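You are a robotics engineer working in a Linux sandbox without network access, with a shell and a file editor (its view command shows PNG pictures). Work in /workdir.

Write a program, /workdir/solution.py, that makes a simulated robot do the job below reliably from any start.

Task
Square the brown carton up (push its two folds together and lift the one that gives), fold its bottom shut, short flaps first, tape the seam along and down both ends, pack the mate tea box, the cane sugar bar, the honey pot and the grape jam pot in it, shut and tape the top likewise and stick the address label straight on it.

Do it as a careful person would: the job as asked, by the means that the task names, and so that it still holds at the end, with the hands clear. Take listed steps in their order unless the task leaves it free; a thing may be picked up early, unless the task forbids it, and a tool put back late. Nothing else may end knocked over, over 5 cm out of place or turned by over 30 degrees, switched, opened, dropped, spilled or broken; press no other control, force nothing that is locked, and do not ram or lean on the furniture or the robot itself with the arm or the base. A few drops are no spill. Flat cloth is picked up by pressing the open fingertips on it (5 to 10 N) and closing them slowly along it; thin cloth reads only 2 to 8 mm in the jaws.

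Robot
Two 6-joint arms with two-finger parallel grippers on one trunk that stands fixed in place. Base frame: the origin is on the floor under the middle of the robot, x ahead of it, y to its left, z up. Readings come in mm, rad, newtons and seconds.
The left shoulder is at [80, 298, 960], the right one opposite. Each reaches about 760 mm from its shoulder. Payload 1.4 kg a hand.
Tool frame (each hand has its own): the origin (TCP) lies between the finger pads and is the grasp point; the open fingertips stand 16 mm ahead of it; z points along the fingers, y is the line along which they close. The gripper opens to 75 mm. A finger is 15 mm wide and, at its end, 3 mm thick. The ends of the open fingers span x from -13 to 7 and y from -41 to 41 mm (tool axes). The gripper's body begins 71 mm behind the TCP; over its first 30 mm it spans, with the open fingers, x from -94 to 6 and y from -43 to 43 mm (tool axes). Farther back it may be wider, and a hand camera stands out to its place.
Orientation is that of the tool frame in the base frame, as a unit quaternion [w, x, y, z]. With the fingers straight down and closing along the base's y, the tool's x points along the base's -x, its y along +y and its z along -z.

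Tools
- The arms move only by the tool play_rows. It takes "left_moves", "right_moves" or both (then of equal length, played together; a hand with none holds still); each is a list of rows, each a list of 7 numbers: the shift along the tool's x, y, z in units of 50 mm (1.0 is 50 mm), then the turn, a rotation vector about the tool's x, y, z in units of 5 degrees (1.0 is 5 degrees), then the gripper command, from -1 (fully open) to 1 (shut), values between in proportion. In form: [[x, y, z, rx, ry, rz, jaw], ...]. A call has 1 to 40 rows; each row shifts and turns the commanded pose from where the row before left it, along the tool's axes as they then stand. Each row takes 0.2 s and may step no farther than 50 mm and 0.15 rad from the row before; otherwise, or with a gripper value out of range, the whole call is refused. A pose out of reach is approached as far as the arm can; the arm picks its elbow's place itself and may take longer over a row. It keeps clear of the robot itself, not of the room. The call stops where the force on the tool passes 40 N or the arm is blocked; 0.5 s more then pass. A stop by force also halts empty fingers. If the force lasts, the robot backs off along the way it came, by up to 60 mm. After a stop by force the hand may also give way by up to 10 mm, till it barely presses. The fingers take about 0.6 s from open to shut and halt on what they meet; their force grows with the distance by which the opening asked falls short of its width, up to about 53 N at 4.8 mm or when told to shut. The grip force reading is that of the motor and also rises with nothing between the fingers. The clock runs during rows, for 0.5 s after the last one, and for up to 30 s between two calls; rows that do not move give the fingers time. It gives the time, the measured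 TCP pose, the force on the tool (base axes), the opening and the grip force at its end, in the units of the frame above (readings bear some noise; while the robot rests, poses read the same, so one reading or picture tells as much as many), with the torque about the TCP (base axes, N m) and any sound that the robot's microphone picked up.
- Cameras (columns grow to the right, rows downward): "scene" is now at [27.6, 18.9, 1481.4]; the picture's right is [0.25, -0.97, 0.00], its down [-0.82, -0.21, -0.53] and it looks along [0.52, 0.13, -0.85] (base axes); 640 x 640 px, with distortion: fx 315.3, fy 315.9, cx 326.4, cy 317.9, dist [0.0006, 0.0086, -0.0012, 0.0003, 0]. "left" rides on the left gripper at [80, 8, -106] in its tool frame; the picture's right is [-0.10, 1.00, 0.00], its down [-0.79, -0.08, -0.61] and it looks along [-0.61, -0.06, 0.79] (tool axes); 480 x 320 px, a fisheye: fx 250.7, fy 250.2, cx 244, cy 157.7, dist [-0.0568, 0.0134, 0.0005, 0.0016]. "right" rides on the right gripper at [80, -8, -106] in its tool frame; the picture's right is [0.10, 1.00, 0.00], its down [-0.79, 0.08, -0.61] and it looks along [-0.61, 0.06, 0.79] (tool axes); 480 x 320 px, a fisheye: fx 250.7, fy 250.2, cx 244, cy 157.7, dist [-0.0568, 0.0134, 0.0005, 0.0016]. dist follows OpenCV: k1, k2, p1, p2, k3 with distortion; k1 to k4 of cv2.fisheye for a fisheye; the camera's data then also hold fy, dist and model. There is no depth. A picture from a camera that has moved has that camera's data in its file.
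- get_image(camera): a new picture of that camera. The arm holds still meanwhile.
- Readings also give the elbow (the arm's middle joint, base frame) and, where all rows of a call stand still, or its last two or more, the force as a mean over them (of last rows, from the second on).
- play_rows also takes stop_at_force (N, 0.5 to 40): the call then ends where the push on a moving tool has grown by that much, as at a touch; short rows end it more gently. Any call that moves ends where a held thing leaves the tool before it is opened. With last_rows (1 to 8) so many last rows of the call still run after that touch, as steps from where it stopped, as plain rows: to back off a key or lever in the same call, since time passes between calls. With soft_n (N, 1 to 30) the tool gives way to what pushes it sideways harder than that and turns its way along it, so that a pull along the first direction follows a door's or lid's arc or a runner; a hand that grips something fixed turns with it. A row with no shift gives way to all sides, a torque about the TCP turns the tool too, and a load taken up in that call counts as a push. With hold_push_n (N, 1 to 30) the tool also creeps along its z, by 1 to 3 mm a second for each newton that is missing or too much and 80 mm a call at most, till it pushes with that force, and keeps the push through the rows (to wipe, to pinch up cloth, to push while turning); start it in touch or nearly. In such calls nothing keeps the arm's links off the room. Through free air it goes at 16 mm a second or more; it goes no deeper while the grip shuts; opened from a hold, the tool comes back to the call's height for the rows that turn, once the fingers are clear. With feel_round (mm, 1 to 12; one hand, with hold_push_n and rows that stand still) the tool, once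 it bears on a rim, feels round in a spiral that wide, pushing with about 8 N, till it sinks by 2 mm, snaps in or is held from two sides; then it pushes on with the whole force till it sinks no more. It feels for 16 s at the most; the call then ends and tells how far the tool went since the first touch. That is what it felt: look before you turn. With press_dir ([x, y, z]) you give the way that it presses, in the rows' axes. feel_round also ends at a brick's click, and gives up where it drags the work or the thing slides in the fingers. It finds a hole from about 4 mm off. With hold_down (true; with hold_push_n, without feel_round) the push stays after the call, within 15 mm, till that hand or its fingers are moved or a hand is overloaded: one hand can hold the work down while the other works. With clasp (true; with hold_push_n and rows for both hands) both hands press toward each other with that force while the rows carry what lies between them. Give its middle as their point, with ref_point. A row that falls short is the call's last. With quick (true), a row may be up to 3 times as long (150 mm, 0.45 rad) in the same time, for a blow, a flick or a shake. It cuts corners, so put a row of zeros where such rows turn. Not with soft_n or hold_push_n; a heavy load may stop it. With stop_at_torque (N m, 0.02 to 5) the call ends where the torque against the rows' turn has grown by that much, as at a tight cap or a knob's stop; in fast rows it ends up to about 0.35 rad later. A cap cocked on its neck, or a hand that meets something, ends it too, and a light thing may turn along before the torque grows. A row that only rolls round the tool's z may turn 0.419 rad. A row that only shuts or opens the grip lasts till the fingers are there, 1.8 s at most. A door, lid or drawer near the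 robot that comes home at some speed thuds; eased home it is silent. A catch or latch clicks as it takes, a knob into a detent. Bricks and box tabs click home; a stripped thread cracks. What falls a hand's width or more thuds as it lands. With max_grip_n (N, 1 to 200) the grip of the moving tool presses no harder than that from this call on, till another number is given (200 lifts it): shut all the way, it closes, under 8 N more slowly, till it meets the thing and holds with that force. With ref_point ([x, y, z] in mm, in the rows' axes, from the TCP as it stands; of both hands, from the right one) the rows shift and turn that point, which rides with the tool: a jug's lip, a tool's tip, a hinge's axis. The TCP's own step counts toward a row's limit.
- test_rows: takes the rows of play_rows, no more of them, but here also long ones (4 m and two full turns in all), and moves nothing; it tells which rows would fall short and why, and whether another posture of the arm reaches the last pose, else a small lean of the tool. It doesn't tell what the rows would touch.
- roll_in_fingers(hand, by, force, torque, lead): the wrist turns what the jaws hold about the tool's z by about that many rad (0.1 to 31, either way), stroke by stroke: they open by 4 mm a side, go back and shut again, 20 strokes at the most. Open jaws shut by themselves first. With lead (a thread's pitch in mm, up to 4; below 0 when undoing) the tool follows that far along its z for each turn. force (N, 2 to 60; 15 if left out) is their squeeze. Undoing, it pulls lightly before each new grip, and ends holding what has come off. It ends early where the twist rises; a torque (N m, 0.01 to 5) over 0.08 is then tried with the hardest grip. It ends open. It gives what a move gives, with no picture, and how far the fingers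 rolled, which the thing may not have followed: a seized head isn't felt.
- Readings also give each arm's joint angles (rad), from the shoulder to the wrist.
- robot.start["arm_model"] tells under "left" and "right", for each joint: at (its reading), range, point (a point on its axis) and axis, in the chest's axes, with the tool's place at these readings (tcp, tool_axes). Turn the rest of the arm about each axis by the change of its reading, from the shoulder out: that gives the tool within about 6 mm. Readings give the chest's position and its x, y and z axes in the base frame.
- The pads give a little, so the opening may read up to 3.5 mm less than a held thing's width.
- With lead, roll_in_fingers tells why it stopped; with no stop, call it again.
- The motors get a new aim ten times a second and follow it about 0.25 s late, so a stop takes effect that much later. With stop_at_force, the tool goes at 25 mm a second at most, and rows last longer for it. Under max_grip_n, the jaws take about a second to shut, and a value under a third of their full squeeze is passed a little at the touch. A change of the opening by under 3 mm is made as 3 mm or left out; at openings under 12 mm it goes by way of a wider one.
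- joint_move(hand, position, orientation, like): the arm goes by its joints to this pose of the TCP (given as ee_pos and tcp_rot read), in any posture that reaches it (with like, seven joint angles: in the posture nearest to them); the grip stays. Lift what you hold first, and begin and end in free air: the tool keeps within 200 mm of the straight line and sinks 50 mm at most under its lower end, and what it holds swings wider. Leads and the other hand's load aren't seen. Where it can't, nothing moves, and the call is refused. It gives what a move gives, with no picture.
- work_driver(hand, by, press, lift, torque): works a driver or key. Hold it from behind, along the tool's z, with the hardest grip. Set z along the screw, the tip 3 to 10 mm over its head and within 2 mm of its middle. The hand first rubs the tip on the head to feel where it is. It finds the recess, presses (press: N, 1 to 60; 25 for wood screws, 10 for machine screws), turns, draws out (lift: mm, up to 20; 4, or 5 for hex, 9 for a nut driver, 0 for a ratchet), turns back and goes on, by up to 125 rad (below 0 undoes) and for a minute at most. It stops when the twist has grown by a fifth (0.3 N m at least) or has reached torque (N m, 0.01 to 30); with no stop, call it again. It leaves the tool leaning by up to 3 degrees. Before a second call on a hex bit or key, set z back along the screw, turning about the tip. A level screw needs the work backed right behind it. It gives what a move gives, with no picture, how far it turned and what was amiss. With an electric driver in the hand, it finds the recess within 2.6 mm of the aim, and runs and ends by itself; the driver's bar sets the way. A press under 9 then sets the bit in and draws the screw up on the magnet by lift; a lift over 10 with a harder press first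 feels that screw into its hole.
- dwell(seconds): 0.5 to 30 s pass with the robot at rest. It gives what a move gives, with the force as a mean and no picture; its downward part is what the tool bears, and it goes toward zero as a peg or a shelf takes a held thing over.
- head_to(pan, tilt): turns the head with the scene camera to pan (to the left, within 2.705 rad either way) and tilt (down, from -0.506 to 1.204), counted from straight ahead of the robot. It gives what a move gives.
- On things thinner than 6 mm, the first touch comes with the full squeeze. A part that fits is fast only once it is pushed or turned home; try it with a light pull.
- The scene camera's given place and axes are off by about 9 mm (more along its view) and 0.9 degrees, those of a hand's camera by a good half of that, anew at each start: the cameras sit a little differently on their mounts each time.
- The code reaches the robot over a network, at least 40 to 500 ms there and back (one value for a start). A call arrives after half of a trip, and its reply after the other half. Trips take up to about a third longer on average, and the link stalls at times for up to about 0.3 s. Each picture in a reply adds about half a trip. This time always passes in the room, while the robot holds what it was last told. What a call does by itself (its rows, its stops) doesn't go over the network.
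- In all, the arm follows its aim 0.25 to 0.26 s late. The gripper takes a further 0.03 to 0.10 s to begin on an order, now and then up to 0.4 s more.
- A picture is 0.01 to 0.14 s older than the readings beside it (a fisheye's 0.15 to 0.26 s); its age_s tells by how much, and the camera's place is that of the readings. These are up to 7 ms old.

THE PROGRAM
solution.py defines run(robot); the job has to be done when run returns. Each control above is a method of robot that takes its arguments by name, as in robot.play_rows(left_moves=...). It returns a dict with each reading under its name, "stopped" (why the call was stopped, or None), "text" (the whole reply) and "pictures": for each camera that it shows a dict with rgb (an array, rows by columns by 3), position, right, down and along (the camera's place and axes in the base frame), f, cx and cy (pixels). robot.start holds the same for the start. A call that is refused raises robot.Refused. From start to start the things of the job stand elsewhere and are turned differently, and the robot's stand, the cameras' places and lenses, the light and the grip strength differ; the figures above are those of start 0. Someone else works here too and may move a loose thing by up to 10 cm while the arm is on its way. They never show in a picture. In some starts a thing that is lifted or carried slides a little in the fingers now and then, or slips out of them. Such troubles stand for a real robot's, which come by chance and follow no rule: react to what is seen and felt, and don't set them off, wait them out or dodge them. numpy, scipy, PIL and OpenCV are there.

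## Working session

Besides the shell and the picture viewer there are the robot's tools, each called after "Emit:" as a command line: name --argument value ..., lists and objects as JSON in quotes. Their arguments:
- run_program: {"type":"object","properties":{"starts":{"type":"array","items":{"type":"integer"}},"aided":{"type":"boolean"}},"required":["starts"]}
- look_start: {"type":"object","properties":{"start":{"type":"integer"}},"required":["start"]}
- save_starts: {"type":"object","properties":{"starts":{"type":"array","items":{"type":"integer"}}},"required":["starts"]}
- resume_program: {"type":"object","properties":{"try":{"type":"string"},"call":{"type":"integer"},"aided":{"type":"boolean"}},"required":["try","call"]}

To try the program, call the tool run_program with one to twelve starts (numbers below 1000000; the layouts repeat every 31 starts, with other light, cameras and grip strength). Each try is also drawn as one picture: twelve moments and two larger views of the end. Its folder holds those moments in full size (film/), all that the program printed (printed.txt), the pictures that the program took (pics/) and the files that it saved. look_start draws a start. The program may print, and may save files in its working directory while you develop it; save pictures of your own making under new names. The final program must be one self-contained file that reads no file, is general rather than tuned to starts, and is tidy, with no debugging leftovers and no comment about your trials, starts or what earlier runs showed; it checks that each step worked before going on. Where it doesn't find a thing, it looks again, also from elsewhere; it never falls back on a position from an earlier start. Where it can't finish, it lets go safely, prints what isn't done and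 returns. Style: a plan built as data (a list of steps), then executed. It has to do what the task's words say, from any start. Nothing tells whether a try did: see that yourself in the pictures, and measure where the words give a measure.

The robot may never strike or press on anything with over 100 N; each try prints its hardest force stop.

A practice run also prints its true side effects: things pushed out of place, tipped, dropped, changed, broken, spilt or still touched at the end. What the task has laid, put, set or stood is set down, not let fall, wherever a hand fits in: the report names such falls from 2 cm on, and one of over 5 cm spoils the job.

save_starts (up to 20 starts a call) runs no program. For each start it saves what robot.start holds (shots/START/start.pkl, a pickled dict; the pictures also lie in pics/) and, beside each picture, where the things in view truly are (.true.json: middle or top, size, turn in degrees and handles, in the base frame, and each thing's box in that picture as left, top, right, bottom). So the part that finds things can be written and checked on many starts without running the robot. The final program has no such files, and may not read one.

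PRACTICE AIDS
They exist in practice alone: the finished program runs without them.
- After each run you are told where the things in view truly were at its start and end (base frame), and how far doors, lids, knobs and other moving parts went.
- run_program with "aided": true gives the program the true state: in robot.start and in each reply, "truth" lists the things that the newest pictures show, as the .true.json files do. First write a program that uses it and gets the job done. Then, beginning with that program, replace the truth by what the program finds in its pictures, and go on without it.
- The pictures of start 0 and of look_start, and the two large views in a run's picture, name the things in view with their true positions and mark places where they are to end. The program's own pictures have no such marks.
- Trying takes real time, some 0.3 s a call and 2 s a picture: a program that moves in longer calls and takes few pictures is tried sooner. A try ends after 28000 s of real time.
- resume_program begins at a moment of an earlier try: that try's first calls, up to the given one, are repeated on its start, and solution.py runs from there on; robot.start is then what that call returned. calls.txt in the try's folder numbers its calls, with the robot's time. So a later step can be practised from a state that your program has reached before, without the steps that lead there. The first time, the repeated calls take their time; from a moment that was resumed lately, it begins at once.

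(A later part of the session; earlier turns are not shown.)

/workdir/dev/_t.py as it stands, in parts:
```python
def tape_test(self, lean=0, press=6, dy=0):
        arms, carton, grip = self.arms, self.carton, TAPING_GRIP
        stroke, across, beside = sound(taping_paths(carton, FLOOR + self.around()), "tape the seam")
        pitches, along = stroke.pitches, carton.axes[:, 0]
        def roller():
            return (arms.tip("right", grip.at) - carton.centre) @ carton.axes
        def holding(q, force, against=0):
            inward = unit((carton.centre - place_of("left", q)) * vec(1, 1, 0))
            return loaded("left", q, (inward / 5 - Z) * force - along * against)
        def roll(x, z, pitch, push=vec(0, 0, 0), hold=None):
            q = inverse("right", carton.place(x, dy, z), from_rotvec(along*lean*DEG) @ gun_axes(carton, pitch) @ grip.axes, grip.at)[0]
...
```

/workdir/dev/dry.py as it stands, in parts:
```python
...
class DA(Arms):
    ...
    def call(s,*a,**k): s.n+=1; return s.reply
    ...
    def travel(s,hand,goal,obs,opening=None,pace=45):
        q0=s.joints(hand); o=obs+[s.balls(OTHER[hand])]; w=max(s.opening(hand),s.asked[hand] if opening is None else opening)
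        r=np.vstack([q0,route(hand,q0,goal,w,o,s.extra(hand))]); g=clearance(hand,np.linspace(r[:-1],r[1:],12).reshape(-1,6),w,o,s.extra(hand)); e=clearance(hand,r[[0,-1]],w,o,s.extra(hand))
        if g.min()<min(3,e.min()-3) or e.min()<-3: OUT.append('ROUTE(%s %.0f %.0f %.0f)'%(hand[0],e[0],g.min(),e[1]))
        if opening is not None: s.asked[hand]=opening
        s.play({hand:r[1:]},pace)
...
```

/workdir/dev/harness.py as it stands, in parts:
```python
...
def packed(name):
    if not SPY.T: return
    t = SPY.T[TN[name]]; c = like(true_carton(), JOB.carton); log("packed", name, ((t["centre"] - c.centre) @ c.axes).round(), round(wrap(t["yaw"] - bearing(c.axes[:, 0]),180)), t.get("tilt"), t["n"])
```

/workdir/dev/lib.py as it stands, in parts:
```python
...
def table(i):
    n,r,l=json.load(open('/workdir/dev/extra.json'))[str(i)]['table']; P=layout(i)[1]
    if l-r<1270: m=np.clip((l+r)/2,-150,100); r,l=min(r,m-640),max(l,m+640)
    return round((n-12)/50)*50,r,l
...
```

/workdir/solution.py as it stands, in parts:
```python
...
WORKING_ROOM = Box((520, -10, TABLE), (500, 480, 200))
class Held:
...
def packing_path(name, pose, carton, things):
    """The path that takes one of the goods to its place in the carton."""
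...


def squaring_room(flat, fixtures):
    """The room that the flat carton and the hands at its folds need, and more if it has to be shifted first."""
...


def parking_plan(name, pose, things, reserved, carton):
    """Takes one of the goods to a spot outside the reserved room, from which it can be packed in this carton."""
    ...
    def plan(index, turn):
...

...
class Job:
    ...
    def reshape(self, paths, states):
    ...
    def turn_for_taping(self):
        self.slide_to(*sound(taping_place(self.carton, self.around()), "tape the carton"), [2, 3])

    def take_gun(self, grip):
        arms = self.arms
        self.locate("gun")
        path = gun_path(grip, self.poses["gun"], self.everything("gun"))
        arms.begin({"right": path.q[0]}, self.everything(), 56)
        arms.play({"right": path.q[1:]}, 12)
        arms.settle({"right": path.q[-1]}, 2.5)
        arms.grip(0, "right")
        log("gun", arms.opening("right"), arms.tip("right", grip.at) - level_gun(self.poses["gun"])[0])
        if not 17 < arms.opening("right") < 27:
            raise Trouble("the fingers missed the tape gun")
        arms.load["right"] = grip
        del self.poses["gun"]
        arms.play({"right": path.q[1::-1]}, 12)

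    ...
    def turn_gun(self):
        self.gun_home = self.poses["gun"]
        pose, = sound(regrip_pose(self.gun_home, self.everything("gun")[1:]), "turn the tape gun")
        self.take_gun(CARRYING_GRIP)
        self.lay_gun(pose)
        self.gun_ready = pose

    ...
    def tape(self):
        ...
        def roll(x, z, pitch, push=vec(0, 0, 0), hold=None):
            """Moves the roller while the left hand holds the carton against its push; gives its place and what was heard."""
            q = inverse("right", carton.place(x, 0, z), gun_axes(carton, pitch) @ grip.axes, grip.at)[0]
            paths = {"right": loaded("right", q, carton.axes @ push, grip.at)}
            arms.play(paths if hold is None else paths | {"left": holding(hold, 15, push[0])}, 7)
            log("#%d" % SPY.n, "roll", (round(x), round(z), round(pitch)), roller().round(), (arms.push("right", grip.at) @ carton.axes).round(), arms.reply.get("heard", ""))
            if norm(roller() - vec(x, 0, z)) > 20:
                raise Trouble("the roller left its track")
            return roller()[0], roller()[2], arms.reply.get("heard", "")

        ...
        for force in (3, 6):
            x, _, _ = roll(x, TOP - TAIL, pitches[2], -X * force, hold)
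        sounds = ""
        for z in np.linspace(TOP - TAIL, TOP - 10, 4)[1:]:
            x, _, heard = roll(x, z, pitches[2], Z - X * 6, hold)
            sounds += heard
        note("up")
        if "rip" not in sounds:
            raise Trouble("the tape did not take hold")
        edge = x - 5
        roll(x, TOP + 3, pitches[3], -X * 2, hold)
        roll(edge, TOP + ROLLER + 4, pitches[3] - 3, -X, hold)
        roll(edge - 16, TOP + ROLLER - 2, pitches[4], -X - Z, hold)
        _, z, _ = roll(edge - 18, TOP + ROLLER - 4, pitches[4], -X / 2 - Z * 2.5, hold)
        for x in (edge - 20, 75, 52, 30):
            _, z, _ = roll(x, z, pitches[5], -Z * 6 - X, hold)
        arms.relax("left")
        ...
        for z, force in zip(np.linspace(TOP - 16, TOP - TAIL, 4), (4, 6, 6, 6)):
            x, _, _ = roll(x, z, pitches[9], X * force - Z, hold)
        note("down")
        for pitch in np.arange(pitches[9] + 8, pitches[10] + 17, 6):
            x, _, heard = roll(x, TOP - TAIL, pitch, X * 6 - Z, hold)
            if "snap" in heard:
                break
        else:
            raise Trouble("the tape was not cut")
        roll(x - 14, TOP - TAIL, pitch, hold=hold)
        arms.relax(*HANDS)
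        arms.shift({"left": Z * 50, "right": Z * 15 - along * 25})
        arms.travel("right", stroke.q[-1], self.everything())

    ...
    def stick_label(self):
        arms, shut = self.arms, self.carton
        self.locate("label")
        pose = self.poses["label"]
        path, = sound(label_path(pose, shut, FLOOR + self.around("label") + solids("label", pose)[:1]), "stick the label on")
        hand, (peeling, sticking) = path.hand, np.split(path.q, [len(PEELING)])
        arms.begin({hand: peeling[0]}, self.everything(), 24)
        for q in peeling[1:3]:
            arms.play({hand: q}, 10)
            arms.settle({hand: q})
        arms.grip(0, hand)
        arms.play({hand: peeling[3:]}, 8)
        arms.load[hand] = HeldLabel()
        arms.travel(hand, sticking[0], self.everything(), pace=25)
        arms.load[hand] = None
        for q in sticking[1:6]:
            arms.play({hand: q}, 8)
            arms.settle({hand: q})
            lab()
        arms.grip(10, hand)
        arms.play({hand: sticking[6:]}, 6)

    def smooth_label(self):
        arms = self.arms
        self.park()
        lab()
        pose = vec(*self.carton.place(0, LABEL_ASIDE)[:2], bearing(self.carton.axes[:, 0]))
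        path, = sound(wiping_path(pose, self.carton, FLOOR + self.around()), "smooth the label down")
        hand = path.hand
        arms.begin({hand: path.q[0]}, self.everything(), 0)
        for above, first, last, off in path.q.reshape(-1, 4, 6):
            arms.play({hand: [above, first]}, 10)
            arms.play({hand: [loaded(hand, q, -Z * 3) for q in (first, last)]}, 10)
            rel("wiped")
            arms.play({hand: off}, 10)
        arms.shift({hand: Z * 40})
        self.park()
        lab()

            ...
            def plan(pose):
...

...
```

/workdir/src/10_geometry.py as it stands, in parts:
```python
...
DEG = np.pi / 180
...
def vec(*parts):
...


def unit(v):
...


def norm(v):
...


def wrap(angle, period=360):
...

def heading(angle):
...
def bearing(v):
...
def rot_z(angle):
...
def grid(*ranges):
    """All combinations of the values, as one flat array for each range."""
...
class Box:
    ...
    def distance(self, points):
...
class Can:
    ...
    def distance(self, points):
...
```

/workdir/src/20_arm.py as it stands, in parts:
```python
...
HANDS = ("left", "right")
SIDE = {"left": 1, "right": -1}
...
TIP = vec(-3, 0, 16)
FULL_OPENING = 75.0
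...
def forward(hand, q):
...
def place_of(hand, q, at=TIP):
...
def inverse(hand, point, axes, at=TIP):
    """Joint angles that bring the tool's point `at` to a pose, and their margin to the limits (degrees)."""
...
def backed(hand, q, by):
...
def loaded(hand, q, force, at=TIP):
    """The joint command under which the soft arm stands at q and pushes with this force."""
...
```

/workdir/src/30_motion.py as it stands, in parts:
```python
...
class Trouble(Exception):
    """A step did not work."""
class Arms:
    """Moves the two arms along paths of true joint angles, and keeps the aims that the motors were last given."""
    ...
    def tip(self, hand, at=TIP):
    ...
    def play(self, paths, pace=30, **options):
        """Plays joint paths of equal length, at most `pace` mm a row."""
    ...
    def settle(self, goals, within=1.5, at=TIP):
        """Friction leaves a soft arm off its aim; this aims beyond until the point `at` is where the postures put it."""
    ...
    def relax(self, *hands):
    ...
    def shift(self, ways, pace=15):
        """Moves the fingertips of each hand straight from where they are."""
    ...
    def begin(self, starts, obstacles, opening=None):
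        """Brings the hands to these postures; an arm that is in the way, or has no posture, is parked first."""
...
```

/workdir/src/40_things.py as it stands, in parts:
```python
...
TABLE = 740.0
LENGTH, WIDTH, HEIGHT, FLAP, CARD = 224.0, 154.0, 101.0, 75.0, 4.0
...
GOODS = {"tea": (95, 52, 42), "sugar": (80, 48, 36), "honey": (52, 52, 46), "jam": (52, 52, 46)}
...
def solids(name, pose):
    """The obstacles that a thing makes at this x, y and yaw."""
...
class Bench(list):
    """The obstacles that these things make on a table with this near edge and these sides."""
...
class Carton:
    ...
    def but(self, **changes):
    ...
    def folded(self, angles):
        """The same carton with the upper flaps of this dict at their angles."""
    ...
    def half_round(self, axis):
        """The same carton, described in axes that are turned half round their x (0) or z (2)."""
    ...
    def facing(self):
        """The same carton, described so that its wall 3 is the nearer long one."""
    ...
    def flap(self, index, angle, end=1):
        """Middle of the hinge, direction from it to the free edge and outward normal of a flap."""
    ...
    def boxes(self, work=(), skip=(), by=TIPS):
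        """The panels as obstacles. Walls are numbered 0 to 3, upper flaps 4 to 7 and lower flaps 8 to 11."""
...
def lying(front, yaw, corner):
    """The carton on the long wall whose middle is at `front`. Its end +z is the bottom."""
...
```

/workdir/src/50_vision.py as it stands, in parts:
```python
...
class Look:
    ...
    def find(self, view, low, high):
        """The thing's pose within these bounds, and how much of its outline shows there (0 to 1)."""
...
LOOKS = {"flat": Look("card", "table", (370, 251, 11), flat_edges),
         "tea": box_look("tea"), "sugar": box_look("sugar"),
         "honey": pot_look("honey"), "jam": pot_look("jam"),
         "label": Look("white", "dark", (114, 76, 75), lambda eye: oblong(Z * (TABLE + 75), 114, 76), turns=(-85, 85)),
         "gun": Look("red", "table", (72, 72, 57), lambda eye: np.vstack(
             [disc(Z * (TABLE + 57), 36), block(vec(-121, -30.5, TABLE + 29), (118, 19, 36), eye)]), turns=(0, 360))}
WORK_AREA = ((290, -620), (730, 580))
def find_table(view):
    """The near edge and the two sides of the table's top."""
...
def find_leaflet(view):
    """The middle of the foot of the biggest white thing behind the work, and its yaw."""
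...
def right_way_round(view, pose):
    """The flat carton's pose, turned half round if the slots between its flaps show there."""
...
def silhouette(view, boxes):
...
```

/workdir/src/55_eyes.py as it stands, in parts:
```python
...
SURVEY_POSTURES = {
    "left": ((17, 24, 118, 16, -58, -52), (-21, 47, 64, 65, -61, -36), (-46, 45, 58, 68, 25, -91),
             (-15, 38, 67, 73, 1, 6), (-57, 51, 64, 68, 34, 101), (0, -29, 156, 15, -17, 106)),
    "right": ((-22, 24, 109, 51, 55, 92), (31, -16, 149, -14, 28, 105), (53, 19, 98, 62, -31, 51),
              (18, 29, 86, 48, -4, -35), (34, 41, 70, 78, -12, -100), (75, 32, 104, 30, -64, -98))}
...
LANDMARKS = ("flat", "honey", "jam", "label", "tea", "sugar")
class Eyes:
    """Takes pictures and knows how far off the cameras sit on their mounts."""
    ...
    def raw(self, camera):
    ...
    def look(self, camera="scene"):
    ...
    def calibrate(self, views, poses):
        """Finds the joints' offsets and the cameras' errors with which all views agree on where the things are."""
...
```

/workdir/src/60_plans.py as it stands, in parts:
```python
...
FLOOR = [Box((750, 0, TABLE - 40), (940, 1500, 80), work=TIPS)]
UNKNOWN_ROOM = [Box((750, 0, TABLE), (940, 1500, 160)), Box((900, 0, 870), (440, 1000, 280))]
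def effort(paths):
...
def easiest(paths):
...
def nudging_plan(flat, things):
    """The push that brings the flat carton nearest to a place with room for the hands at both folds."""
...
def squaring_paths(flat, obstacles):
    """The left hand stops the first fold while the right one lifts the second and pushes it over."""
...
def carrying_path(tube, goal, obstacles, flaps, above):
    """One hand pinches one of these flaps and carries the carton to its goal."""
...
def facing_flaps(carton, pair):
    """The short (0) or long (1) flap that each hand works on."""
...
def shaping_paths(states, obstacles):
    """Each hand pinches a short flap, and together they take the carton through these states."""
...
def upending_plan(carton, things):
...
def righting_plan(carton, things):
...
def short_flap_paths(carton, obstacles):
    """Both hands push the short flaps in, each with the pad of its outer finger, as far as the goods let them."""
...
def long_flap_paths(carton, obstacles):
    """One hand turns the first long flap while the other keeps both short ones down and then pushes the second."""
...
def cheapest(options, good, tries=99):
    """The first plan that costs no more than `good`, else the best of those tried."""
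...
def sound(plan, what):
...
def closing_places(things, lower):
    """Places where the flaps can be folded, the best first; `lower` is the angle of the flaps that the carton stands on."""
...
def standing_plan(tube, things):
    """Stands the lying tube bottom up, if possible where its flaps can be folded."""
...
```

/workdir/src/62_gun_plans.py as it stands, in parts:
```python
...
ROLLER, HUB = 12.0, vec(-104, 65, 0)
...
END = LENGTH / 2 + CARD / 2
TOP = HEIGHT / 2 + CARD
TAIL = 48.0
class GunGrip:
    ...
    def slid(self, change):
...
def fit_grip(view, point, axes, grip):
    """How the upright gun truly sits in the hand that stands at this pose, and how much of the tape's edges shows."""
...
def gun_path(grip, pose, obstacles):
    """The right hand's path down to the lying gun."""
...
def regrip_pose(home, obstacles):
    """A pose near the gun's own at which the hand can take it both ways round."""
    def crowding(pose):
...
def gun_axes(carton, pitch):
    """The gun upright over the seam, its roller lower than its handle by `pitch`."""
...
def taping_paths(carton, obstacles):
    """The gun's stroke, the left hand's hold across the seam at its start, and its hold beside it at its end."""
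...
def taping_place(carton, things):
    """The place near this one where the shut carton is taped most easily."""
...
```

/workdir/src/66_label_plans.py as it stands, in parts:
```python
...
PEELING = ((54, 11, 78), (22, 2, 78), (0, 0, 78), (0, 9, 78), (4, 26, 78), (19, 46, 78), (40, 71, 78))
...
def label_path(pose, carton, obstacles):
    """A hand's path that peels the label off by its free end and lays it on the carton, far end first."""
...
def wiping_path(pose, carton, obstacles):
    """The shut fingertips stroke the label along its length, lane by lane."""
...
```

```bash
cd /workdir; rm -rf bak_src_2; cp -r src bak_src_2
cat > src/70_job.py <<'EOF'
# ---------------------------------------------------------------- keeping track of things

TABLE_SPOTS = np.column_stack(grid((420, 620), (-450, -150, 150, 450)))


class Job:
    """The robot, and what it knows of the things on the table."""

    def __init__(self, arms, eyes):
        self.arms, self.eyes = arms, eyes
        self.poses, self.table, self.carton, self.guesses = {}, None, None, []
        self.gun_home = self.gun_ready = self.label_on = None
        self.packed, self.attempt = [], 0

    def around(self, *skip):
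        skip += tuple(load.name for load in self.arms.load.values() if load)
        return Bench({name: pose for name, pose in self.poses.items() if name not in skip}, *self.table)

    def everything(self, *skip):
        return FLOOR + self.around(*skip) + self.carton.boxes() if self.carton else UNKNOWN_ROOM

    def park(self):
        for hand in sorted(HANDS, key=lambda hand: -self.arms.tip(hand)[2]):
            self.arms.park(hand, self.everything())

    def expect(self, *states):
        """Notes how the carton should stand after the next move, and how else it may."""
        self.guesses = [*states, self.carton]

    def look_at_carton(self):
        self.carton = (self.guesses or [self.carton])[0]
        self.park()
        self.carton, self.guesses = self.eyes.carton(self.guesses or [self.carton]), []
        return self.carton

    def views(self, near):
        """Pictures of the table: from the head, and then from above its parts, beginning at `near`."""
        self.park()
        yield self.eyes.look()
        for spot in sorted([near, *TABLE_SPOTS], key=lambda spot: norm(spot - near)):
            cost, path = easiest(vantage_path(hand, self.eyes.mounts[hand], spot, self.everything())
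                                 for hand in HANDS if not self.arms.load[hand])
            if cost < 10:
                self.arms.begin({path.hand: path.q[0]}, self.everything(), FULL_OPENING)
                yield self.eyes.look(path.hand)

    def search(self, name):
        """A thing's pose on the table, and the view that shows it."""
        for view in self.views(self.poses.get(name, vec(500, 0))[:2]):
            if self.carton:
                view.tones[cv2.dilate(silhouette(view, self.carton.boxes()), np.ones((7, 7))) > 0] = np.nan
            pose, shown = LOOKS[name].find(view, *WORK_AREA)
            if shown > 0.3:
                return pose, view
        raise Trouble(f"the {name} is nowhere to be seen")

    def locate(self, name):
        self.poses[name], _ = self.search(name)
        return self.poses[name]

    def confirm(self, name, hand):
        """Finds a thing's pose more exactly from the hand that is about to take it."""
        pose, shown = LOOKS[name].confirm(self.eyes.look(hand), self.poses[name])
        if shown < 0.4:
            raise Trouble(f"the {name} is not where it was")
        self.poses[name] = pose


def survey(job):
    """Calibrates the arms and cameras on the things that lie about, and finds them all."""
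    arms, eyes = job.arms, job.eyes

    def take_stock(view, sights):
        x, y, yaw = sights["flat"] = right_way_round(view, sights["flat"])
        job.poses = {name: pose for name, pose in sights.items() if name != "flat"} | {"leaflet": find_leaflet(view)}
        job.table, job.carton = find_table(view), lying(vec(x, y, 0) - heading(yaw) * WIDTH / 2, yaw, 2)

    job.park()
    arms.call("head_to", pan=HEAD_PANS[job.attempt % len(HEAD_PANS)], tilt=HEAD_TILT)
    views = [eyes.raw("scene")]
    sights = find_things(views[0])
    take_stock(views[0], sights)
    for hand in HANDS:
        for posture in SURVEY_POSTURES[hand]:
            arms.travel(hand, vec(*posture) * DEG, job.everything())
            views.append(eyes.raw(hand))
        arms.park(hand, job.everything())
    if eyes.calibrate(views, {name: sights[name] for name in LANDMARKS if name in sights}) < 0.3:
        raise Trouble("the cameras do not agree on where things are")
    view = eyes.look()
    take_stock(view, find_things(view))
    for name in LOOKS.keys() - job.poses.keys() - {"flat"}:
        job.locate(name)
    job.gun_home = job.poses["gun"]
EOF
cat > src/72_carton_steps.py <<'EOF'
# ---------------------------------------------------------------- steps with the carton
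# Every step looks at how things stand, does what is missing and checks it, so that it can be tried again.

LIFTER_HEIGHTS = (6, 9, 4, 11, 7)


def pinch(arms, *hands):
    arms.grip(0, *hands)
    if min(map(arms.opening, hands)) < 1:
        raise Trouble("the fingers missed the flap")


def touch_table(arms, goals):
    """Brings the fingertips down to postures at the table's top, slowly at the end."""
    above = {hand: backed(hand, q, Z * 14) for hand, q in goals.items()}
    arms.play(above, 12)
    arms.settle(above, 2.5)
    arms.play({hand: loaded(hand, backed(hand, q, -Z * 6), -Z * 2) for hand, q in goals.items()}, 4)


def shift_flat(job):
    """Pushes the flat carton about until both hands can get at its folds."""
    arms = job.arms
    for _ in range(6):
        if job.carton.corner > 35 or squaring_paths(job.carton, job.around())[0] < 5:
            return
        path, states = sound(nudging_plan(job.carton, job.around()), "shift the flat carton")
        hand = path.hand
        arms.begin({hand: path.q[0]}, job.everything(), 0)
        job.expect(states[-1])
        touch_table(arms, {hand: path.q[1]})
        arms.play({hand: [loaded(hand, backed(hand, q, -Z * 5), -Z * 2) for q in path.q[2:-1]]}, 10)
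        arms.play({hand: path.q[-1]}, 12)
        job.look_at_carton()


def square_up(job):
    """One hand stops the first fold; the other lifts the second and pushes harder and harder, till the carton opens."""
    arms, flat = job.arms, job.carton
    if flat.corner > 35:
        return
    paths, states = sound(squaring_paths(flat, job.around()), "square the carton up")
    stopper, lifter = "left", "right"

    def squeeze(step, force, pace=7):
        carton, q = states[step], paths[lifter].q[step]
        diagonal = unit(carton.axes @ (X * LENGTH + heading(carton.corner) * WIDTH))
        arms.play({stopper: loaded(stopper, paths[stopper].q[step], diagonal * vec(force, force, 0) - Z * (2 + force / 4)),
                   lifter: loaded(lifter, backed(lifter, q, Z * rise * (step < 3)), -diagonal * force)}, pace)
        return norm(arms.tip(stopper) - arms.tip(lifter))

    def gives(span):
        for force in range(9, 24, 2):
            before, span = span, squeeze(3, force, 10)
            if before - span > 3.5:
                return True
        return False

    arms.begin({hand: path.q[0] for hand, path in paths.items()}, job.everything(), 0)
    job.expect(states[-1])
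    touch_table(arms, {hand: path.q[1] for hand, path in paths.items()})
    height = arms.tip(lifter)[2] + LIFTER_HEIGHTS[job.attempt % len(LIFTER_HEIGHTS)]
    rise = height + 1 - place_of(lifter, paths[lifter].q[1])[2]
    for _ in range(3):
        squeeze(1, 0)
        squeeze(2, 1.5)
        if abs(height - arms.tip(lifter)[2]) < 1.2:
            break
        rise += height - arms.tip(lifter)[2]
    if squeeze(2, 6) < LENGTH + WIDTH * np.cos(flat.corner * DEG) - 14:
        raise Trouble("a finger missed its fold")
    span = squeeze(3, 7)
    opened = flat.corner > 8 or gives(span)
    for step, force in enumerate((6, 5, 4, 4, 4, 1, 0, 0), 4) if opened else ((3, 3), (2, 0), (1, 0)):
        squeeze(step, force, 9)
    along = flat.axes[:, 0]
    arms.shift({stopper: Z * 70 - along * 20, lifter: Z * 70 + along * 15})
    if job.look_at_carton().corner <= 35:
        raise Trouble("the carton stayed flat")


def carry(job, path, states):
    """Follows a path that ends with one posture for each state of the carton and one for leaving it."""
    arms, hand = job.arms, path.hand
    arms.begin({hand: path.q[0]}, job.everything(), max(48, path.opening))
    job.expect(states[-1])
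    arms.play({hand: path.q[1:-len(states)]}, 10)
    pinch(arms, hand)
    arms.play({hand: [loaded(hand, q, Z * 1.3) for q in path.q[-len(states):-2]]}, 12)
    arms.play({hand: loaded(hand, path.q[-2], -Z)}, 6)
    arms.relax(hand)
    arms.grip(40, hand)
    arms.play({hand: path.q[-1]}, 12)
    carton = job.look_at_carton()
    if carton.axes[:, 2] @ states[-1].axes[:, 2] < 0.9:
        raise Trouble("the carton did not come along")


def stand_bottom_up(job):
    if job.carton.axes[2, 2] < 0.7:
        carry(job, *sound(standing_plan(job.carton, job.around()), "stand the carton up"))


def true_up(job):
    """Card springs back, so the corners are bent well past square before the carton is left square."""
    arms, tube, things = job.arms, job.carton, job.around()
    if abs(tube.corner - 90) < 5:
        return

    def through(place, swing):
        bent = place.but(corner=152, axes=rot_z(swing) @ goal.axes)
        return shaping_paths([tube] + slid(tube, bent) + slid(bent, goal.but(corner=86)), things)

    goal = closing_place(job)
    plans = (through(place, swing) for place in (goal, tube) for swing in (-40, -55, -25))
    paths, states = sound(cheapest(plans, 4), "true the carton up")
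    arms.begin({hand: paths[hand].q[0] for hand in HANDS}, job.everything(), 44)
    job.expect(states[-1])
    arms.play({hand: paths[hand].q[1] for hand in HANDS}, 12)
    pinch(arms, *HANDS)
    for step in range(2, len(states) + 1):
        arms.play({hand: paths[hand].q[step] for hand in HANDS}, 12)
    arms.relax(*HANDS)
    arms.grip(40, *HANDS)
    arms.play({hand: paths[hand].q[-1] for hand in HANDS}, 12)
    if abs(job.look_at_carton().corner - 90) >= 5 + job.attempt:
        raise Trouble("the carton is not square")


def awkwardness(job, place):
    """How hard it is at this place to fold the flaps, and to pack the goods that are still to go in."""
    things = job.around()
    packing = [packing_path(name, vec(480, 380 * SIDE[hand], 0), place, [])[0]
               for name, hand in (("tea", "left"), ("honey", "right")) if name not in job.packed and place.is_taped()]
    return max([long_flap_paths(place, FLOOR + things)[0], *packing]) + things.crowding(place, 25, 55)


def closing_place(job):
    places = closing_places(job.around(), 90 * job.carton.is_taped())
    return sound(cheapest(((awkwardness(job, place), place) for place in places), 4, 12), "fold the flaps")[0]


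def slide_to(job, goal):
    carry(job, *sound(carrying_path(job.carton, goal, job.around(), [2, 3], 0), "slide the carton"))


def bring_within_reach(job):
    """Slides the open carton to where it can be packed and shut."""
    job.carton = job.carton.facing()
    if job.carton.seam_gap() > 64 and awkwardness(job, job.carton) > 6:
        slide_to(job, closing_place(job))


def fold_short_flaps(job):
    arms, carton = job.arms, job.carton
    if min(carton.upper[:2]) > 60 or max(carton.upper[2:]) > 25:
        return
    paths, = sound(short_flap_paths(carton, FLOOR + job.around()), "fold the short flaps")
    arms.begin({hand: paths[hand].q[0] for hand in HANDS}, job.everything(), 44)
    job.expect(carton.folded({0: 78, 1: 78}))
    arms.play({hand: paths[hand].pushing[1:-3] for hand in HANDS}, 10)
    arms.play({hand: paths[hand].q[-3:] for hand in HANDS}, 12)
    if min(job.look_at_carton().upper[:2]) <= 60:
        raise Trouble("a short flap stands open")


def fold_long_flaps(job):
    """Folds both long flaps in so far that they spring back no wider than a hand can span."""
    arms, carton = job.arms, job.carton
    if carton.seam_gap() <= 64:
        return
    bridge, turn, push = sound(long_flap_paths(carton, FLOOR + job.around()), "fold the long flaps")
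    away, bridged = carton.wall(3)[1], max(carton.upper[2:]) < 25

    def turning(step, force=vec(0, 0, -6)):
        return loaded("left", turn.q[step + 1], force)

    arms.begin({"left": turn.q[0]}, job.everything(), 44)
    job.expect(carton.folded({0: 87, 1: 87, 2: 40, 3: 48}))
    arms.play({"left": turn.q[1]}, 12)
    pinch(arms, "left")
    if bridged:
        arms.travel("right", bridge.q[0], job.everything(), 10)
        arms.play({"right": [bridge.q[1]] + [loaded("right", q, -Z * 4, vec(-45, 0, -30)) for q in bridge.q[2:4]]}, 10)
    arms.play({"left": [turning(step) for step in range(4)]}, 8)
    if bridged:
        arms.play({"right": bridge.q[4]}, 12)
    arms.play({"left": turning(4)}, 8)
    job.carton = carton.folded({0: 90, 1: 90, 2: 50})
    arms.travel("right", push.q[0], job.everything(), 0)
    arms.play({"right": push.q[1]}, 10)
    pushes = [loaded("right", q, -carton.flap(3, max(0, angle - 15 * (angle < 80)))[2] * force)
              for q, (angle, _, force) in zip(push.q, push.stops)]
    holds = [turning(4, away * 0.6 * force * np.cos(angle * DEG) - Z * 6) for angle, _, force in push.stops]
    arms.play({"right": pushes[2:], "left": holds[2:]}, 8)
    arms.play({"left": [turning(5, -Z * 3), turning(6, -Z * 3)]}, 8)
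    arms.play({"left": turn.q[6:3:-1]}, 8)
    arms.play({"right": [push.q[7], push.q[6], backed("right", push.q[5], Z * 20), backed("right", push.q[5], Z * 70)]}, 10)
    arms.relax("left")
    arms.grip(26, "left")
    arms.shift({"left": carton.flap(2, 42)[1] * 15 - arms.pose("left")[1][:, 2] * 40 + Z * 15})
    if job.look_at_carton().seam_gap() > 64:
        raise Trouble("a long flap stands open")


def upend(job):
    """Both hands clasp the carton that stands bottom up, and swing it on to its end."""
    arms = job.arms
    if job.carton.axes[2, 2] > -0.7:
        return
    paths, states = sound(upending_plan(job.carton, job.around()), "turn the carton over")
    walls, trim, pads = facing_flaps(states[-1], 1), dict.fromkeys(HANDS, vec(0, 0, 0)), {}
    for hand, wall in walls.items():
        pads[hand] = TIP + Y * FULL_OPENING / 2 * np.sign(forward(hand, paths[hand].q[2])[1][:, 1] @ states[0].wall(wall)[1])

    def clasp(step, force, lift):
        """Soft wrists buckle under a hard squeeze, so it is light and the hands are kept opposite each other."""
        goals = {hand: paths[hand].q[step + 2] for hand in HANDS}
        normals = {hand: states[step].wall(walls[hand])[1] for hand in HANDS}
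        arms.play({hand: loaded(hand, backed(hand, q, trim[hand]), Z * lift - normals[hand] * force, pads[hand])
                   for hand, q in goals.items()}, 10)
        for hand, q in goals.items():
            miss = place_of(hand, q) - arms.tip(hand)
            trim[hand] = trim[hand] + (miss - normals[hand] * (miss @ normals[hand])) * 0.4 * (lift > 0)
        if norm(arms.tip("left", pads["left"]) - arms.tip("right", pads["right"])) < WIDTH - 10:
            raise Trouble("the carton slipped from between the hands")

    arms.begin({hand: paths[hand].q[0] for hand in HANDS}, job.everything(), FULL_OPENING)
    job.expect(states[-1])
    arms.play({hand: paths[hand].q[1] for hand in HANDS}, 12)
    arms.settle({hand: paths[hand].q[1] for hand in HANDS}, 2.5)
    last = len(states) - 1
    lifting = [(step, 5.5, 0.65 * (step < 7)) for step in range(1, last)]
    for stage in [(0, 1, 0), (0, 5.5, 0), *lifting, (last, 5.5, -1), (last, 0, 0)]:
        clasp(*stage)
    arms.play({hand: paths[hand].q[-2:] for hand in HANDS}, 12)
    if job.look_at_carton().axes[2, 2] < -0.7:
        raise Trouble("the carton fell back")


def set_on_bottom(job):
    if job.carton.axes[2, 2] < 0.7:
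        carry(job, *sound(righting_plan(job.carton, job.around()), "set the carton on its bottom"))
EOF
cat > src/74_tape_steps.py <<'EOF'
# ---------------------------------------------------------------- steps with the tape gun


def take_gun(job, grip):
    arms = job.arms
    path = gun_path(grip, job.poses["gun"], job.everything("gun"))
    sound((path.strain,), "take the tape gun")
    arms.begin({"right": path.q[0]}, job.everything(), 56)
    arms.play({"right": path.q[1:]}, 12)
    arms.settle({"right": path.q[-1]}, 2.5)
    arms.grip(0, "right")
    if not grip.is_held(arms.opening("right")):
        raise Trouble("the fingers missed the tape gun")
    arms.load["right"] = grip
    arms.play({"right": path.q[1::-1]}, 12)


def lay_gun(job, pose):
    arms, grip = job.arms, job.arms.load["right"]
    path = gun_path(grip, pose, job.everything())
    arms.begin({"right": path.q[0]}, job.everything())
    arms.play({"right": [path.q[1], backed("right", path.q[2], -Z * 2)]}, 8)
    job.poses["gun"], arms.load["right"] = pose, None
    arms.play({"right": path.q[2]}, 6)
    arms.relax("right")
    arms.grip(56, "right")
    arms.play({"right": path.q[1::-1]}, 15)


def move_gun(job, goal):
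    """Carries the lying gun to a pose, unless it lies about there."""
    def is_there():
        pose = job.locate("gun")
        return norm(pose[:2] - goal[:2]) < 25 and abs(wrap(pose[2] - goal[2])) < 12

    if not is_there():
        take_gun(job, CARRYING_GRIP)
        lay_gun(job, goal)
        if not is_there():
            raise Trouble("the tape gun does not lie as it should")


def turn_gun(job):
    """Lays the gun out of the way, and so that the hand can take it the way round that taping needs."""
    pose, = sound(regrip_pose(job.gun_home, job.everything("gun")[1:]), "turn the tape gun")
    move_gun(job, pose)
    job.gun_ready = pose


def put_gun_aside(job):
    if job.arms.load["right"]:
        lay_gun(job, job.gun_ready)


def put_gun_back(job):
    move_gun(job, job.gun_home)


def turn_for_taping(job):
    job.carton = job.carton.facing()
    if taping_paths(job.carton, FLOOR + job.around())[0] > 5:
        slide_to(job, *sound(taping_place(job.carton, job.around()), "tape the carton"))


def ready_gun(job):
    if effort([gun_path(TAPING_GRIP, job.locate("gun"), job.everything("gun"))]) > 10:
        turn_gun(job)
    take_gun(job, TAPING_GRIP)


def pressing(carton, q, down, along=0.0, aside=0.0):
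    """The command under which the left hand bears on the carton's top, as far as its soft wrist can."""
    inward = unit((carton.centre - place_of("left", q)) * vec(1, 1, 0))
    command = loaded("left", q, (inward / 5 - Z) * down + carton.axes @ vec(along, aside, 0))
    return q + (command - q) * min(1, 100 / norm(place_of("left", command) - place_of("left", q)))


def hold_shut(job):
    """The left hand straddles the seam and presses both long flaps flat; gives its posture.

    Its fingers then close toward the flaps' edges, and a sideways push keeps them even, so that neither slips off."""
    arms = job.arms

    def seen(angle):
        job.carton = job.eyes.carton([job.carton.folded(dict.fromkeys(range(4), angle))]).folded({0: 90, 1: 90})
        return min(job.carton.upper[2:])

    for _ in range(3):
        _, across, _ = sound(taping_paths(job.carton, FLOOR + job.around()), "tape the seam")
        arms.begin({"left": across.q[0]}, job.everything(), FULL_OPENING)
        arms.play({"left": across.q[1]}, 12)
        arms.settle({"left": across.q[1]})
        for q, force in zip(across.q[2:], (4, 9, 15)):
            arms.play({"left": pressing(job.carton, q, force)}, 8)
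        if seen(75) > 60:
            hold = backed("left", q, job.carton.place(HOLD_PLACE, 0, TOP + 2) - place_of("left", q))
            for opening in (65, 55, 46):
                off = (arms.tip("left") - job.carton.centre) @ job.carton.axes[:, 1]
                arms.play({"left": pressing(job.carton, hold, 15, aside=np.clip(-0.35 * off, -3, 3))}, 8)
                arms.grip(opening, "left")
            if seen(88) > 78:
                return backed("left", q, job.carton.place(HOLD_PLACE, 0, TOP + 2) - place_of("left", q))
        arms.relax("left")
        arms.shift({"left": Z * 80})
        job.look_at_carton()
    raise Trouble("the long flaps would not stay under the hand")


class Roller:
    """Rolls the gun over the carton, while the left hand may hold that against a share of the push."""

    def __init__(self, arms, carton):
        self.arms, self.carton, self.hold = arms, carton, None
        self.x = self.z = self.fed_at = None
        self.cut = False

    def to(self, x, z, pitch, push=vec(0, 0, 0)):
        arms, carton, grip = self.arms, self.carton, self.arms.load["right"]
        q = inverse("right", carton.place(x, 0, z), gun_axes(carton, pitch) @ grip.axes, grip.at)[0]
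        paths = {"right": loaded("right", q, carton.axes @ push, grip.at)}
        if self.hold:
            posture, down, share = self.hold
            paths["left"] = pressing(carton, posture, down, -push[0] * share)
        arms.play(paths, 7)
        self.x, y, self.z = (arms.tip("right", grip.at) - carton.centre) @ carton.axes
        sounds = arms.sounds()
        self.fed_at, self.cut = self.x if "rip" in sounds else self.fed_at, self.cut or "snap" in sounds
        if norm(vec(self.x - x, y, self.z - z)) > 28:
            raise Trouble("the roller left its track")
        if self.cut and (self.x > -END or self.z > TOP - TAIL + 14):
            raise Trouble("the tape tore")

    def along_top(self, x, pitch):
        self.to(x, self.z, pitch, -Z * 9 - X)
        if self.fed_at - self.x > 70:
            raise Trouble("the tape does not stick to the top")


def sight_gun(job, posture):
    """Holds the gun upright over the carton and finds how it truly sits in the hand."""
    arms = job.arms
    arms.travel("right", posture, job.everything())
    grip, arms.load["right"] = arms.load["right"], None
    seen, shown = fit_grip(job.eyes.look("right"), *arms.pose("right"), grip)
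    arms.load["right"] = seen if shown > 0.2 else grip


def tape_seam(job):
    """Lays one strip up the far end of the carton, along its seam and down its near end, and cuts it off."""
    arms = job.arms
    hold = hold_shut(job)
    carton = job.carton = job.carton.folded(dict.fromkeys(range(4), 90))
    stroke, _, beside = sound(taping_paths(carton, FLOOR + job.around()), "tape the seam")
    pitches, along, roller = stroke.pitches, carton.axes[:, 0], Roller(arms, carton)
    sight_gun(job, stroke.q[0])
    arms.play({"right": stroke.q[1]}, 12)
    arms.sounds()
    roller.to(END + ROLLER - 4, TOP - TAIL, pitches[2], -X / 2)
    roller.hold = hold, 15, 1
    for force in (3, 6):
        roller.to(roller.x, TOP - TAIL, pitches[2], -X * force)
    for z in np.linspace(TOP - TAIL, TOP - 12, 4)[1:]:
        roller.to(roller.x, z, pitches[2], Z - X * 6)
    if roller.fed_at is None:
        raise Trouble("the tape did not take hold")
    edge = roller.x - 5
    roller.to(edge + 5, TOP + 1, pitches[3], -X * 1.5)
    roller.to(edge, TOP + ROLLER + 4, pitches[3] - 3, -X)
    roller.to(edge - 16, TOP + ROLLER - 2, pitches[4], -X - Z)
    roller.to(edge - 18, TOP + ROLLER - 4, pitches[4], -X / 2 - Z * 2.5)
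    for x in (edge - 20, 75, 52, 30):
        roller.along_top(x, pitches[5])
    roller.hold = None
    arms.relax("left")
    arms.shift({"left": Z * 60 - along * 40})
    arms.park("left", job.everything())
    for x in (5, -20, -45, -70):
        roller.along_top(x, np.interp(x, (-END + 10, -40, 40), pitches[7:4:-1]))
    arms.travel("left", beside.q[0], job.everything(), 0)
    arms.play({"left": [beside.q[1], pressing(carton, beside.q[1], 6)]}, 8)
    roller.hold = beside.q[1], 13, 0.5
    roller.to(-END + 14, roller.z, pitches[7], -Z * 6 - X)
    roller.to(-END - 4, roller.z + 2, pitches[8], -X - Z)
    roller.to(-END - ROLLER - 6, roller.z - 4, pitches[8], -X)
    roller.to(-END - ROLLER + 2, TOP - 16, pitches[9], -Z)
    for z, force in zip(np.linspace(TOP - 16, TOP - TAIL, 4), (4, 6, 6, 6)):
        roller.to(roller.x, z, pitches[9], X * force - Z)
    for pitch in np.arange(pitches[9] + 8, pitches[10] + 17, 6):
        roller.to(roller.x, TOP - TAIL, pitch, X * 6 - Z)
        if roller.cut:
            break
    else:
        raise Trouble("the tape was not cut")
    roller.to(roller.x - 14, TOP - TAIL, pitch)
    arms.relax(*HANDS)
    arms.shift({"left": Z * 50, "right": Z * 15 - along * 25})
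    arms.travel("right", stroke.q[-1], job.everything())
    if min(job.look_at_carton().upper[2:]) < 75:
        raise Trouble("the tape does not keep the flaps shut")
    job.carton = job.carton.folded(dict.fromkeys(range(4), 90))


def note_bottom_taped(job):
    """From here on the carton's upper end is the one that is still open."""
    job.carton = job.carton.half_round(0)
EOF
cat > src/76_goods_steps.py <<'EOF'
# ---------------------------------------------------------------- steps with the goods


def take_goods(job, name, plan):
    """Takes one of the goods as the plan for its pose has it; gives the hand's path and the thing's new pose."""
    arms = job.arms
    job.locate(name)
    for stop in (0, 1):
        path, *_ = sound(plan(job.poses[name]), "move the " + name)
        arms.begin({path.hand: path.q[stop]}, job.everything(), FULL_OPENING)
        job.confirm(name, path.hand)
    path, held, pose = sound(plan(job.poses[name]), "move the " + name)
    hand = path.hand
    arms.begin({hand: path.q[1]}, job.everything(), FULL_OPENING)
    for q in path.q[1:3]:
        arms.play({hand: q}, 12)
        arms.settle({hand: q}, 2.5)
    arms.grip(0, hand, max_grip_n=25)
    arms.grip(0, hand)
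    if not held.is_held(arms.opening(hand)):
        raise Trouble(f"the fingers missed the {name}")
    arms.load[hand], held.way_back = held, path.q[3:1:-1]
    arms.play({hand: path.q[3]}, 15)
    return path, pose


def set_down(job, hand, stops):
    """Lowers what the hand holds through these postures, and lets go of it once it stands."""
    arms, held = job.arms, job.arms.load[hand]
    arms.travel(hand, stops[0], job.everything(), pace=30)
    for q in stops[1:]:
        arms.play({hand: q}, 12)
        arms.settle({hand: q}, 2.5)
        if arms.tip(hand)[2] > place_of(hand, q)[2] + 8:
            raise Trouble(f"the {held.name} met something on its way down")
    arms.load[hand] = None
    arms.play({hand: backed(hand, stops[-1], -Z * 7)}, 6)
    arms.grip(held.width + 12, hand, max_grip_n=200)
    arms.play({hand: stops[-2::-1]}, 15)


def park_goods(job, name, reserved, carton):
    path, pose = take_goods(job, name, lambda pose: parking_plan(name, pose, job.around(name), reserved, carton))
    set_down(job, path.hand, path.q[[4, 7, 9]])
    job.poses[name] = pose


def clear_away(job):
    """Moves the goods that are in the way of the work, or that could not be packed from where they stand."""
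    reserved = [WORKING_ROOM] + squaring_room(job.carton, job.around(*GOODS))
    place = closing_places(job.around(*GOODS), 90)[0]
    for name in [*GOODS] * 2:
        pose, things = job.poses[name], job.around(name)
        room = min(box.distance(vec(*pose[:2], TABLE)) for box in reserved)
        if room < GOODS[name][0] / 2 - 10 or packing_path(name, pose, place, things)[0] > 6:
            if parking_plan(name, pose, things, reserved, place)[0] <= 20:
                park_goods(job, name, reserved, place)


def pack(job, name):
    if name in job.packed:
        return
    if packing_path(name, job.poses[name], job.carton, job.around(name))[0] > 8:
        park_goods(job, name, [WORKING_ROOM], job.carton)
    path, _ = take_goods(job, name, lambda pose: packing_path(name, pose, job.carton, job.around(name)))
    set_down(job, path.hand, path.q[[4, 6, 7, 9]])
    job.packed.append(name)
    del job.poses[name]
    job.look_at_carton()
EOF
cat > src/78_label_steps.py <<'EOF'
# ---------------------------------------------------------------- steps with the label


def find_label_on_carton(job):
    job.park()
    middle = job.carton.centre[:2]
    pose, shown = STUCK_LABEL.find(job.eyes.look(), middle - 90, middle + 90)
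    if shown < 0.3:
        raise Trouble("the label is not on the carton")
    yaw = bearing(job.carton.axes[:, 0])
    job.label_on = vec(*pose[:2], yaw + wrap(pose[2] - yaw, 180))
    return job.label_on


def stick_label(job):
    """Peels the label off its feeder and lays it on the carton's top."""
    arms = job.arms
    if job.label_on is not None:
        return
    pose = job.locate("label")
    path, = sound(label_path(pose, job.carton, FLOOR + job.around("label") + solids("label", pose)[:1]), "stick the label on")
    hand, (peeling, sticking) = path.hand, np.split(path.q, [len(PEELING)])
    arms.begin({hand: peeling[0]}, job.everything(), 24)
    for q in peeling[1:3]:
        arms.play({hand: q}, 10)
        arms.settle({hand: q})
    arms.grip(0, hand)
    arms.play({hand: peeling[3:]}, 8)
    arms.travel(hand, sticking[0], job.everything(), pace=25, trailing=LABEL_BALLS)
    for q in sticking[1:6]:
        arms.play({hand: q}, 8)
        arms.settle({hand: q})
    arms.grip(10, hand)
    arms.play({hand: sticking[6:]}, 6)
    find_label_on_carton(job)


def smooth_label(job):
    arms = job.arms
    path, = sound(wiping_path(job.label_on, job.carton, FLOOR + job.around()), "smooth the label down")
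    hand = path.hand
    arms.begin({hand: path.q[0]}, job.everything(), 0)
    for above, first, last, off in path.q.reshape(-1, 4, 6):
        arms.play({hand: [above, first]}, 10)
        arms.play({hand: [loaded(hand, q, -Z * 3) for q in (first, last)]}, 10)
        arms.play({hand: off}, 10)
    arms.shift({hand: Z * 40})
    carton = job.look_at_carton()
    if abs(find_label_on_carton(job)[2] - bearing(carton.axes[:, 0])) > 10:
        raise Trouble("the label is not straight")
EOF
cat > src/80_plan.py <<'EOF'
# ---------------------------------------------------------------- the plan
# Each stage is a list of steps. After a trouble the hands are freed, and the stage is gone through anew.

SHUTTING = [bring_within_reach, fold_short_flaps, fold_long_flaps]
TAPING = [turn_for_taping, ready_gun, tape_seam]
PLAN = [("find the things", [survey]),
        ("lay the tape gun ready", [turn_gun]),
        ("make room for the work", [clear_away]),
        ("square the carton up", [shift_flat, square_up, stand_bottom_up, true_up]),
        ("fold the bottom shut", SHUTTING),
        ("tape the bottom", TAPING + [note_bottom_taped]),
        ("turn the carton over", [put_gun_aside, upend, set_on_bottom]),
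        *[("pack the " + name, [bring_within_reach, partial(pack, name=name)]) for name in GOODS],
        ("fold the top shut", SHUTTING),
        ("tape the top", TAPING),
        ("put the tape gun back", [put_gun_aside, put_gun_back]),
        ("stick the label on", [stick_label, smooth_label])]
ATTEMPTS = 5


def draw_off(job, hand):
    """Takes a hand off whatever it was at; it keeps hold of a load."""
    arms, load = job.arms, job.arms.load[hand]
    if load and not load.is_held(arms.opening(hand)):
        job.poses[load.name], arms.load[hand] = vec(*arms.tip(hand)[:2], 0), None
    if arms.is_parked(hand):
        return
    arms.relax(hand)
    if arms.load[hand]:
        arms.shift({hand: Z * np.clip(TABLE + 300 - arms.tip(hand, load.centre)[2], 0, 200)})
    else:
        opening = arms.opening(hand)
        arms.grip(min(opening + 30 * (opening > 1), FULL_OPENING), hand, max_grip_n=200)
        arms.shift({hand: Z * 35 - arms.pose(hand)[1][:, 2] * 50})


def free_hands(job):
    """Takes the hands off their work, puts back what they hold and parks them."""
    arms = job.arms
    for hand in sorted(HANDS, key=lambda hand: not arms.load[hand]):
        draw_off(job, hand)
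    for hand, load in list(arms.load.items()):
        if isinstance(load, GunGrip):
            lay_gun(job, job.gun_home if job.gun_ready is None else job.gun_ready)
        elif load:
            set_down(job, hand, load.way_back)
    job.park()


def take_stock_again(job):
    if job.carton:
        job.look_at_carton()
        view = job.eyes.look()
        job.poses |= {name: pose for name, pose in find_things(view, job.carton).items() if name in job.poses}


def succeeds(job, steps, what):
    try:
        for step in steps:
            step(job)
    except Trouble as trouble:
        print(f"Trouble in trying to {what}: {trouble}.")
        return False
    return True


def run(robot):
    arms = Arms(robot)
    job = Job(arms, Eyes(arms))
    for number, (what, steps) in enumerate(PLAN):
        for job.attempt in range(ATTEMPTS):
            if succeeds(job, [free_hands, take_stock_again] * bool(job.attempt) + steps, what):
                break
        else:
            succeeds(job, [free_hands], "free the hands")
            print("Not done:", "; ".join(what for what, _ in PLAN[number:]) + ".")
            return
    print("The carton is packed, taped and labelled.")
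EOF
```

```text
(no output)
```

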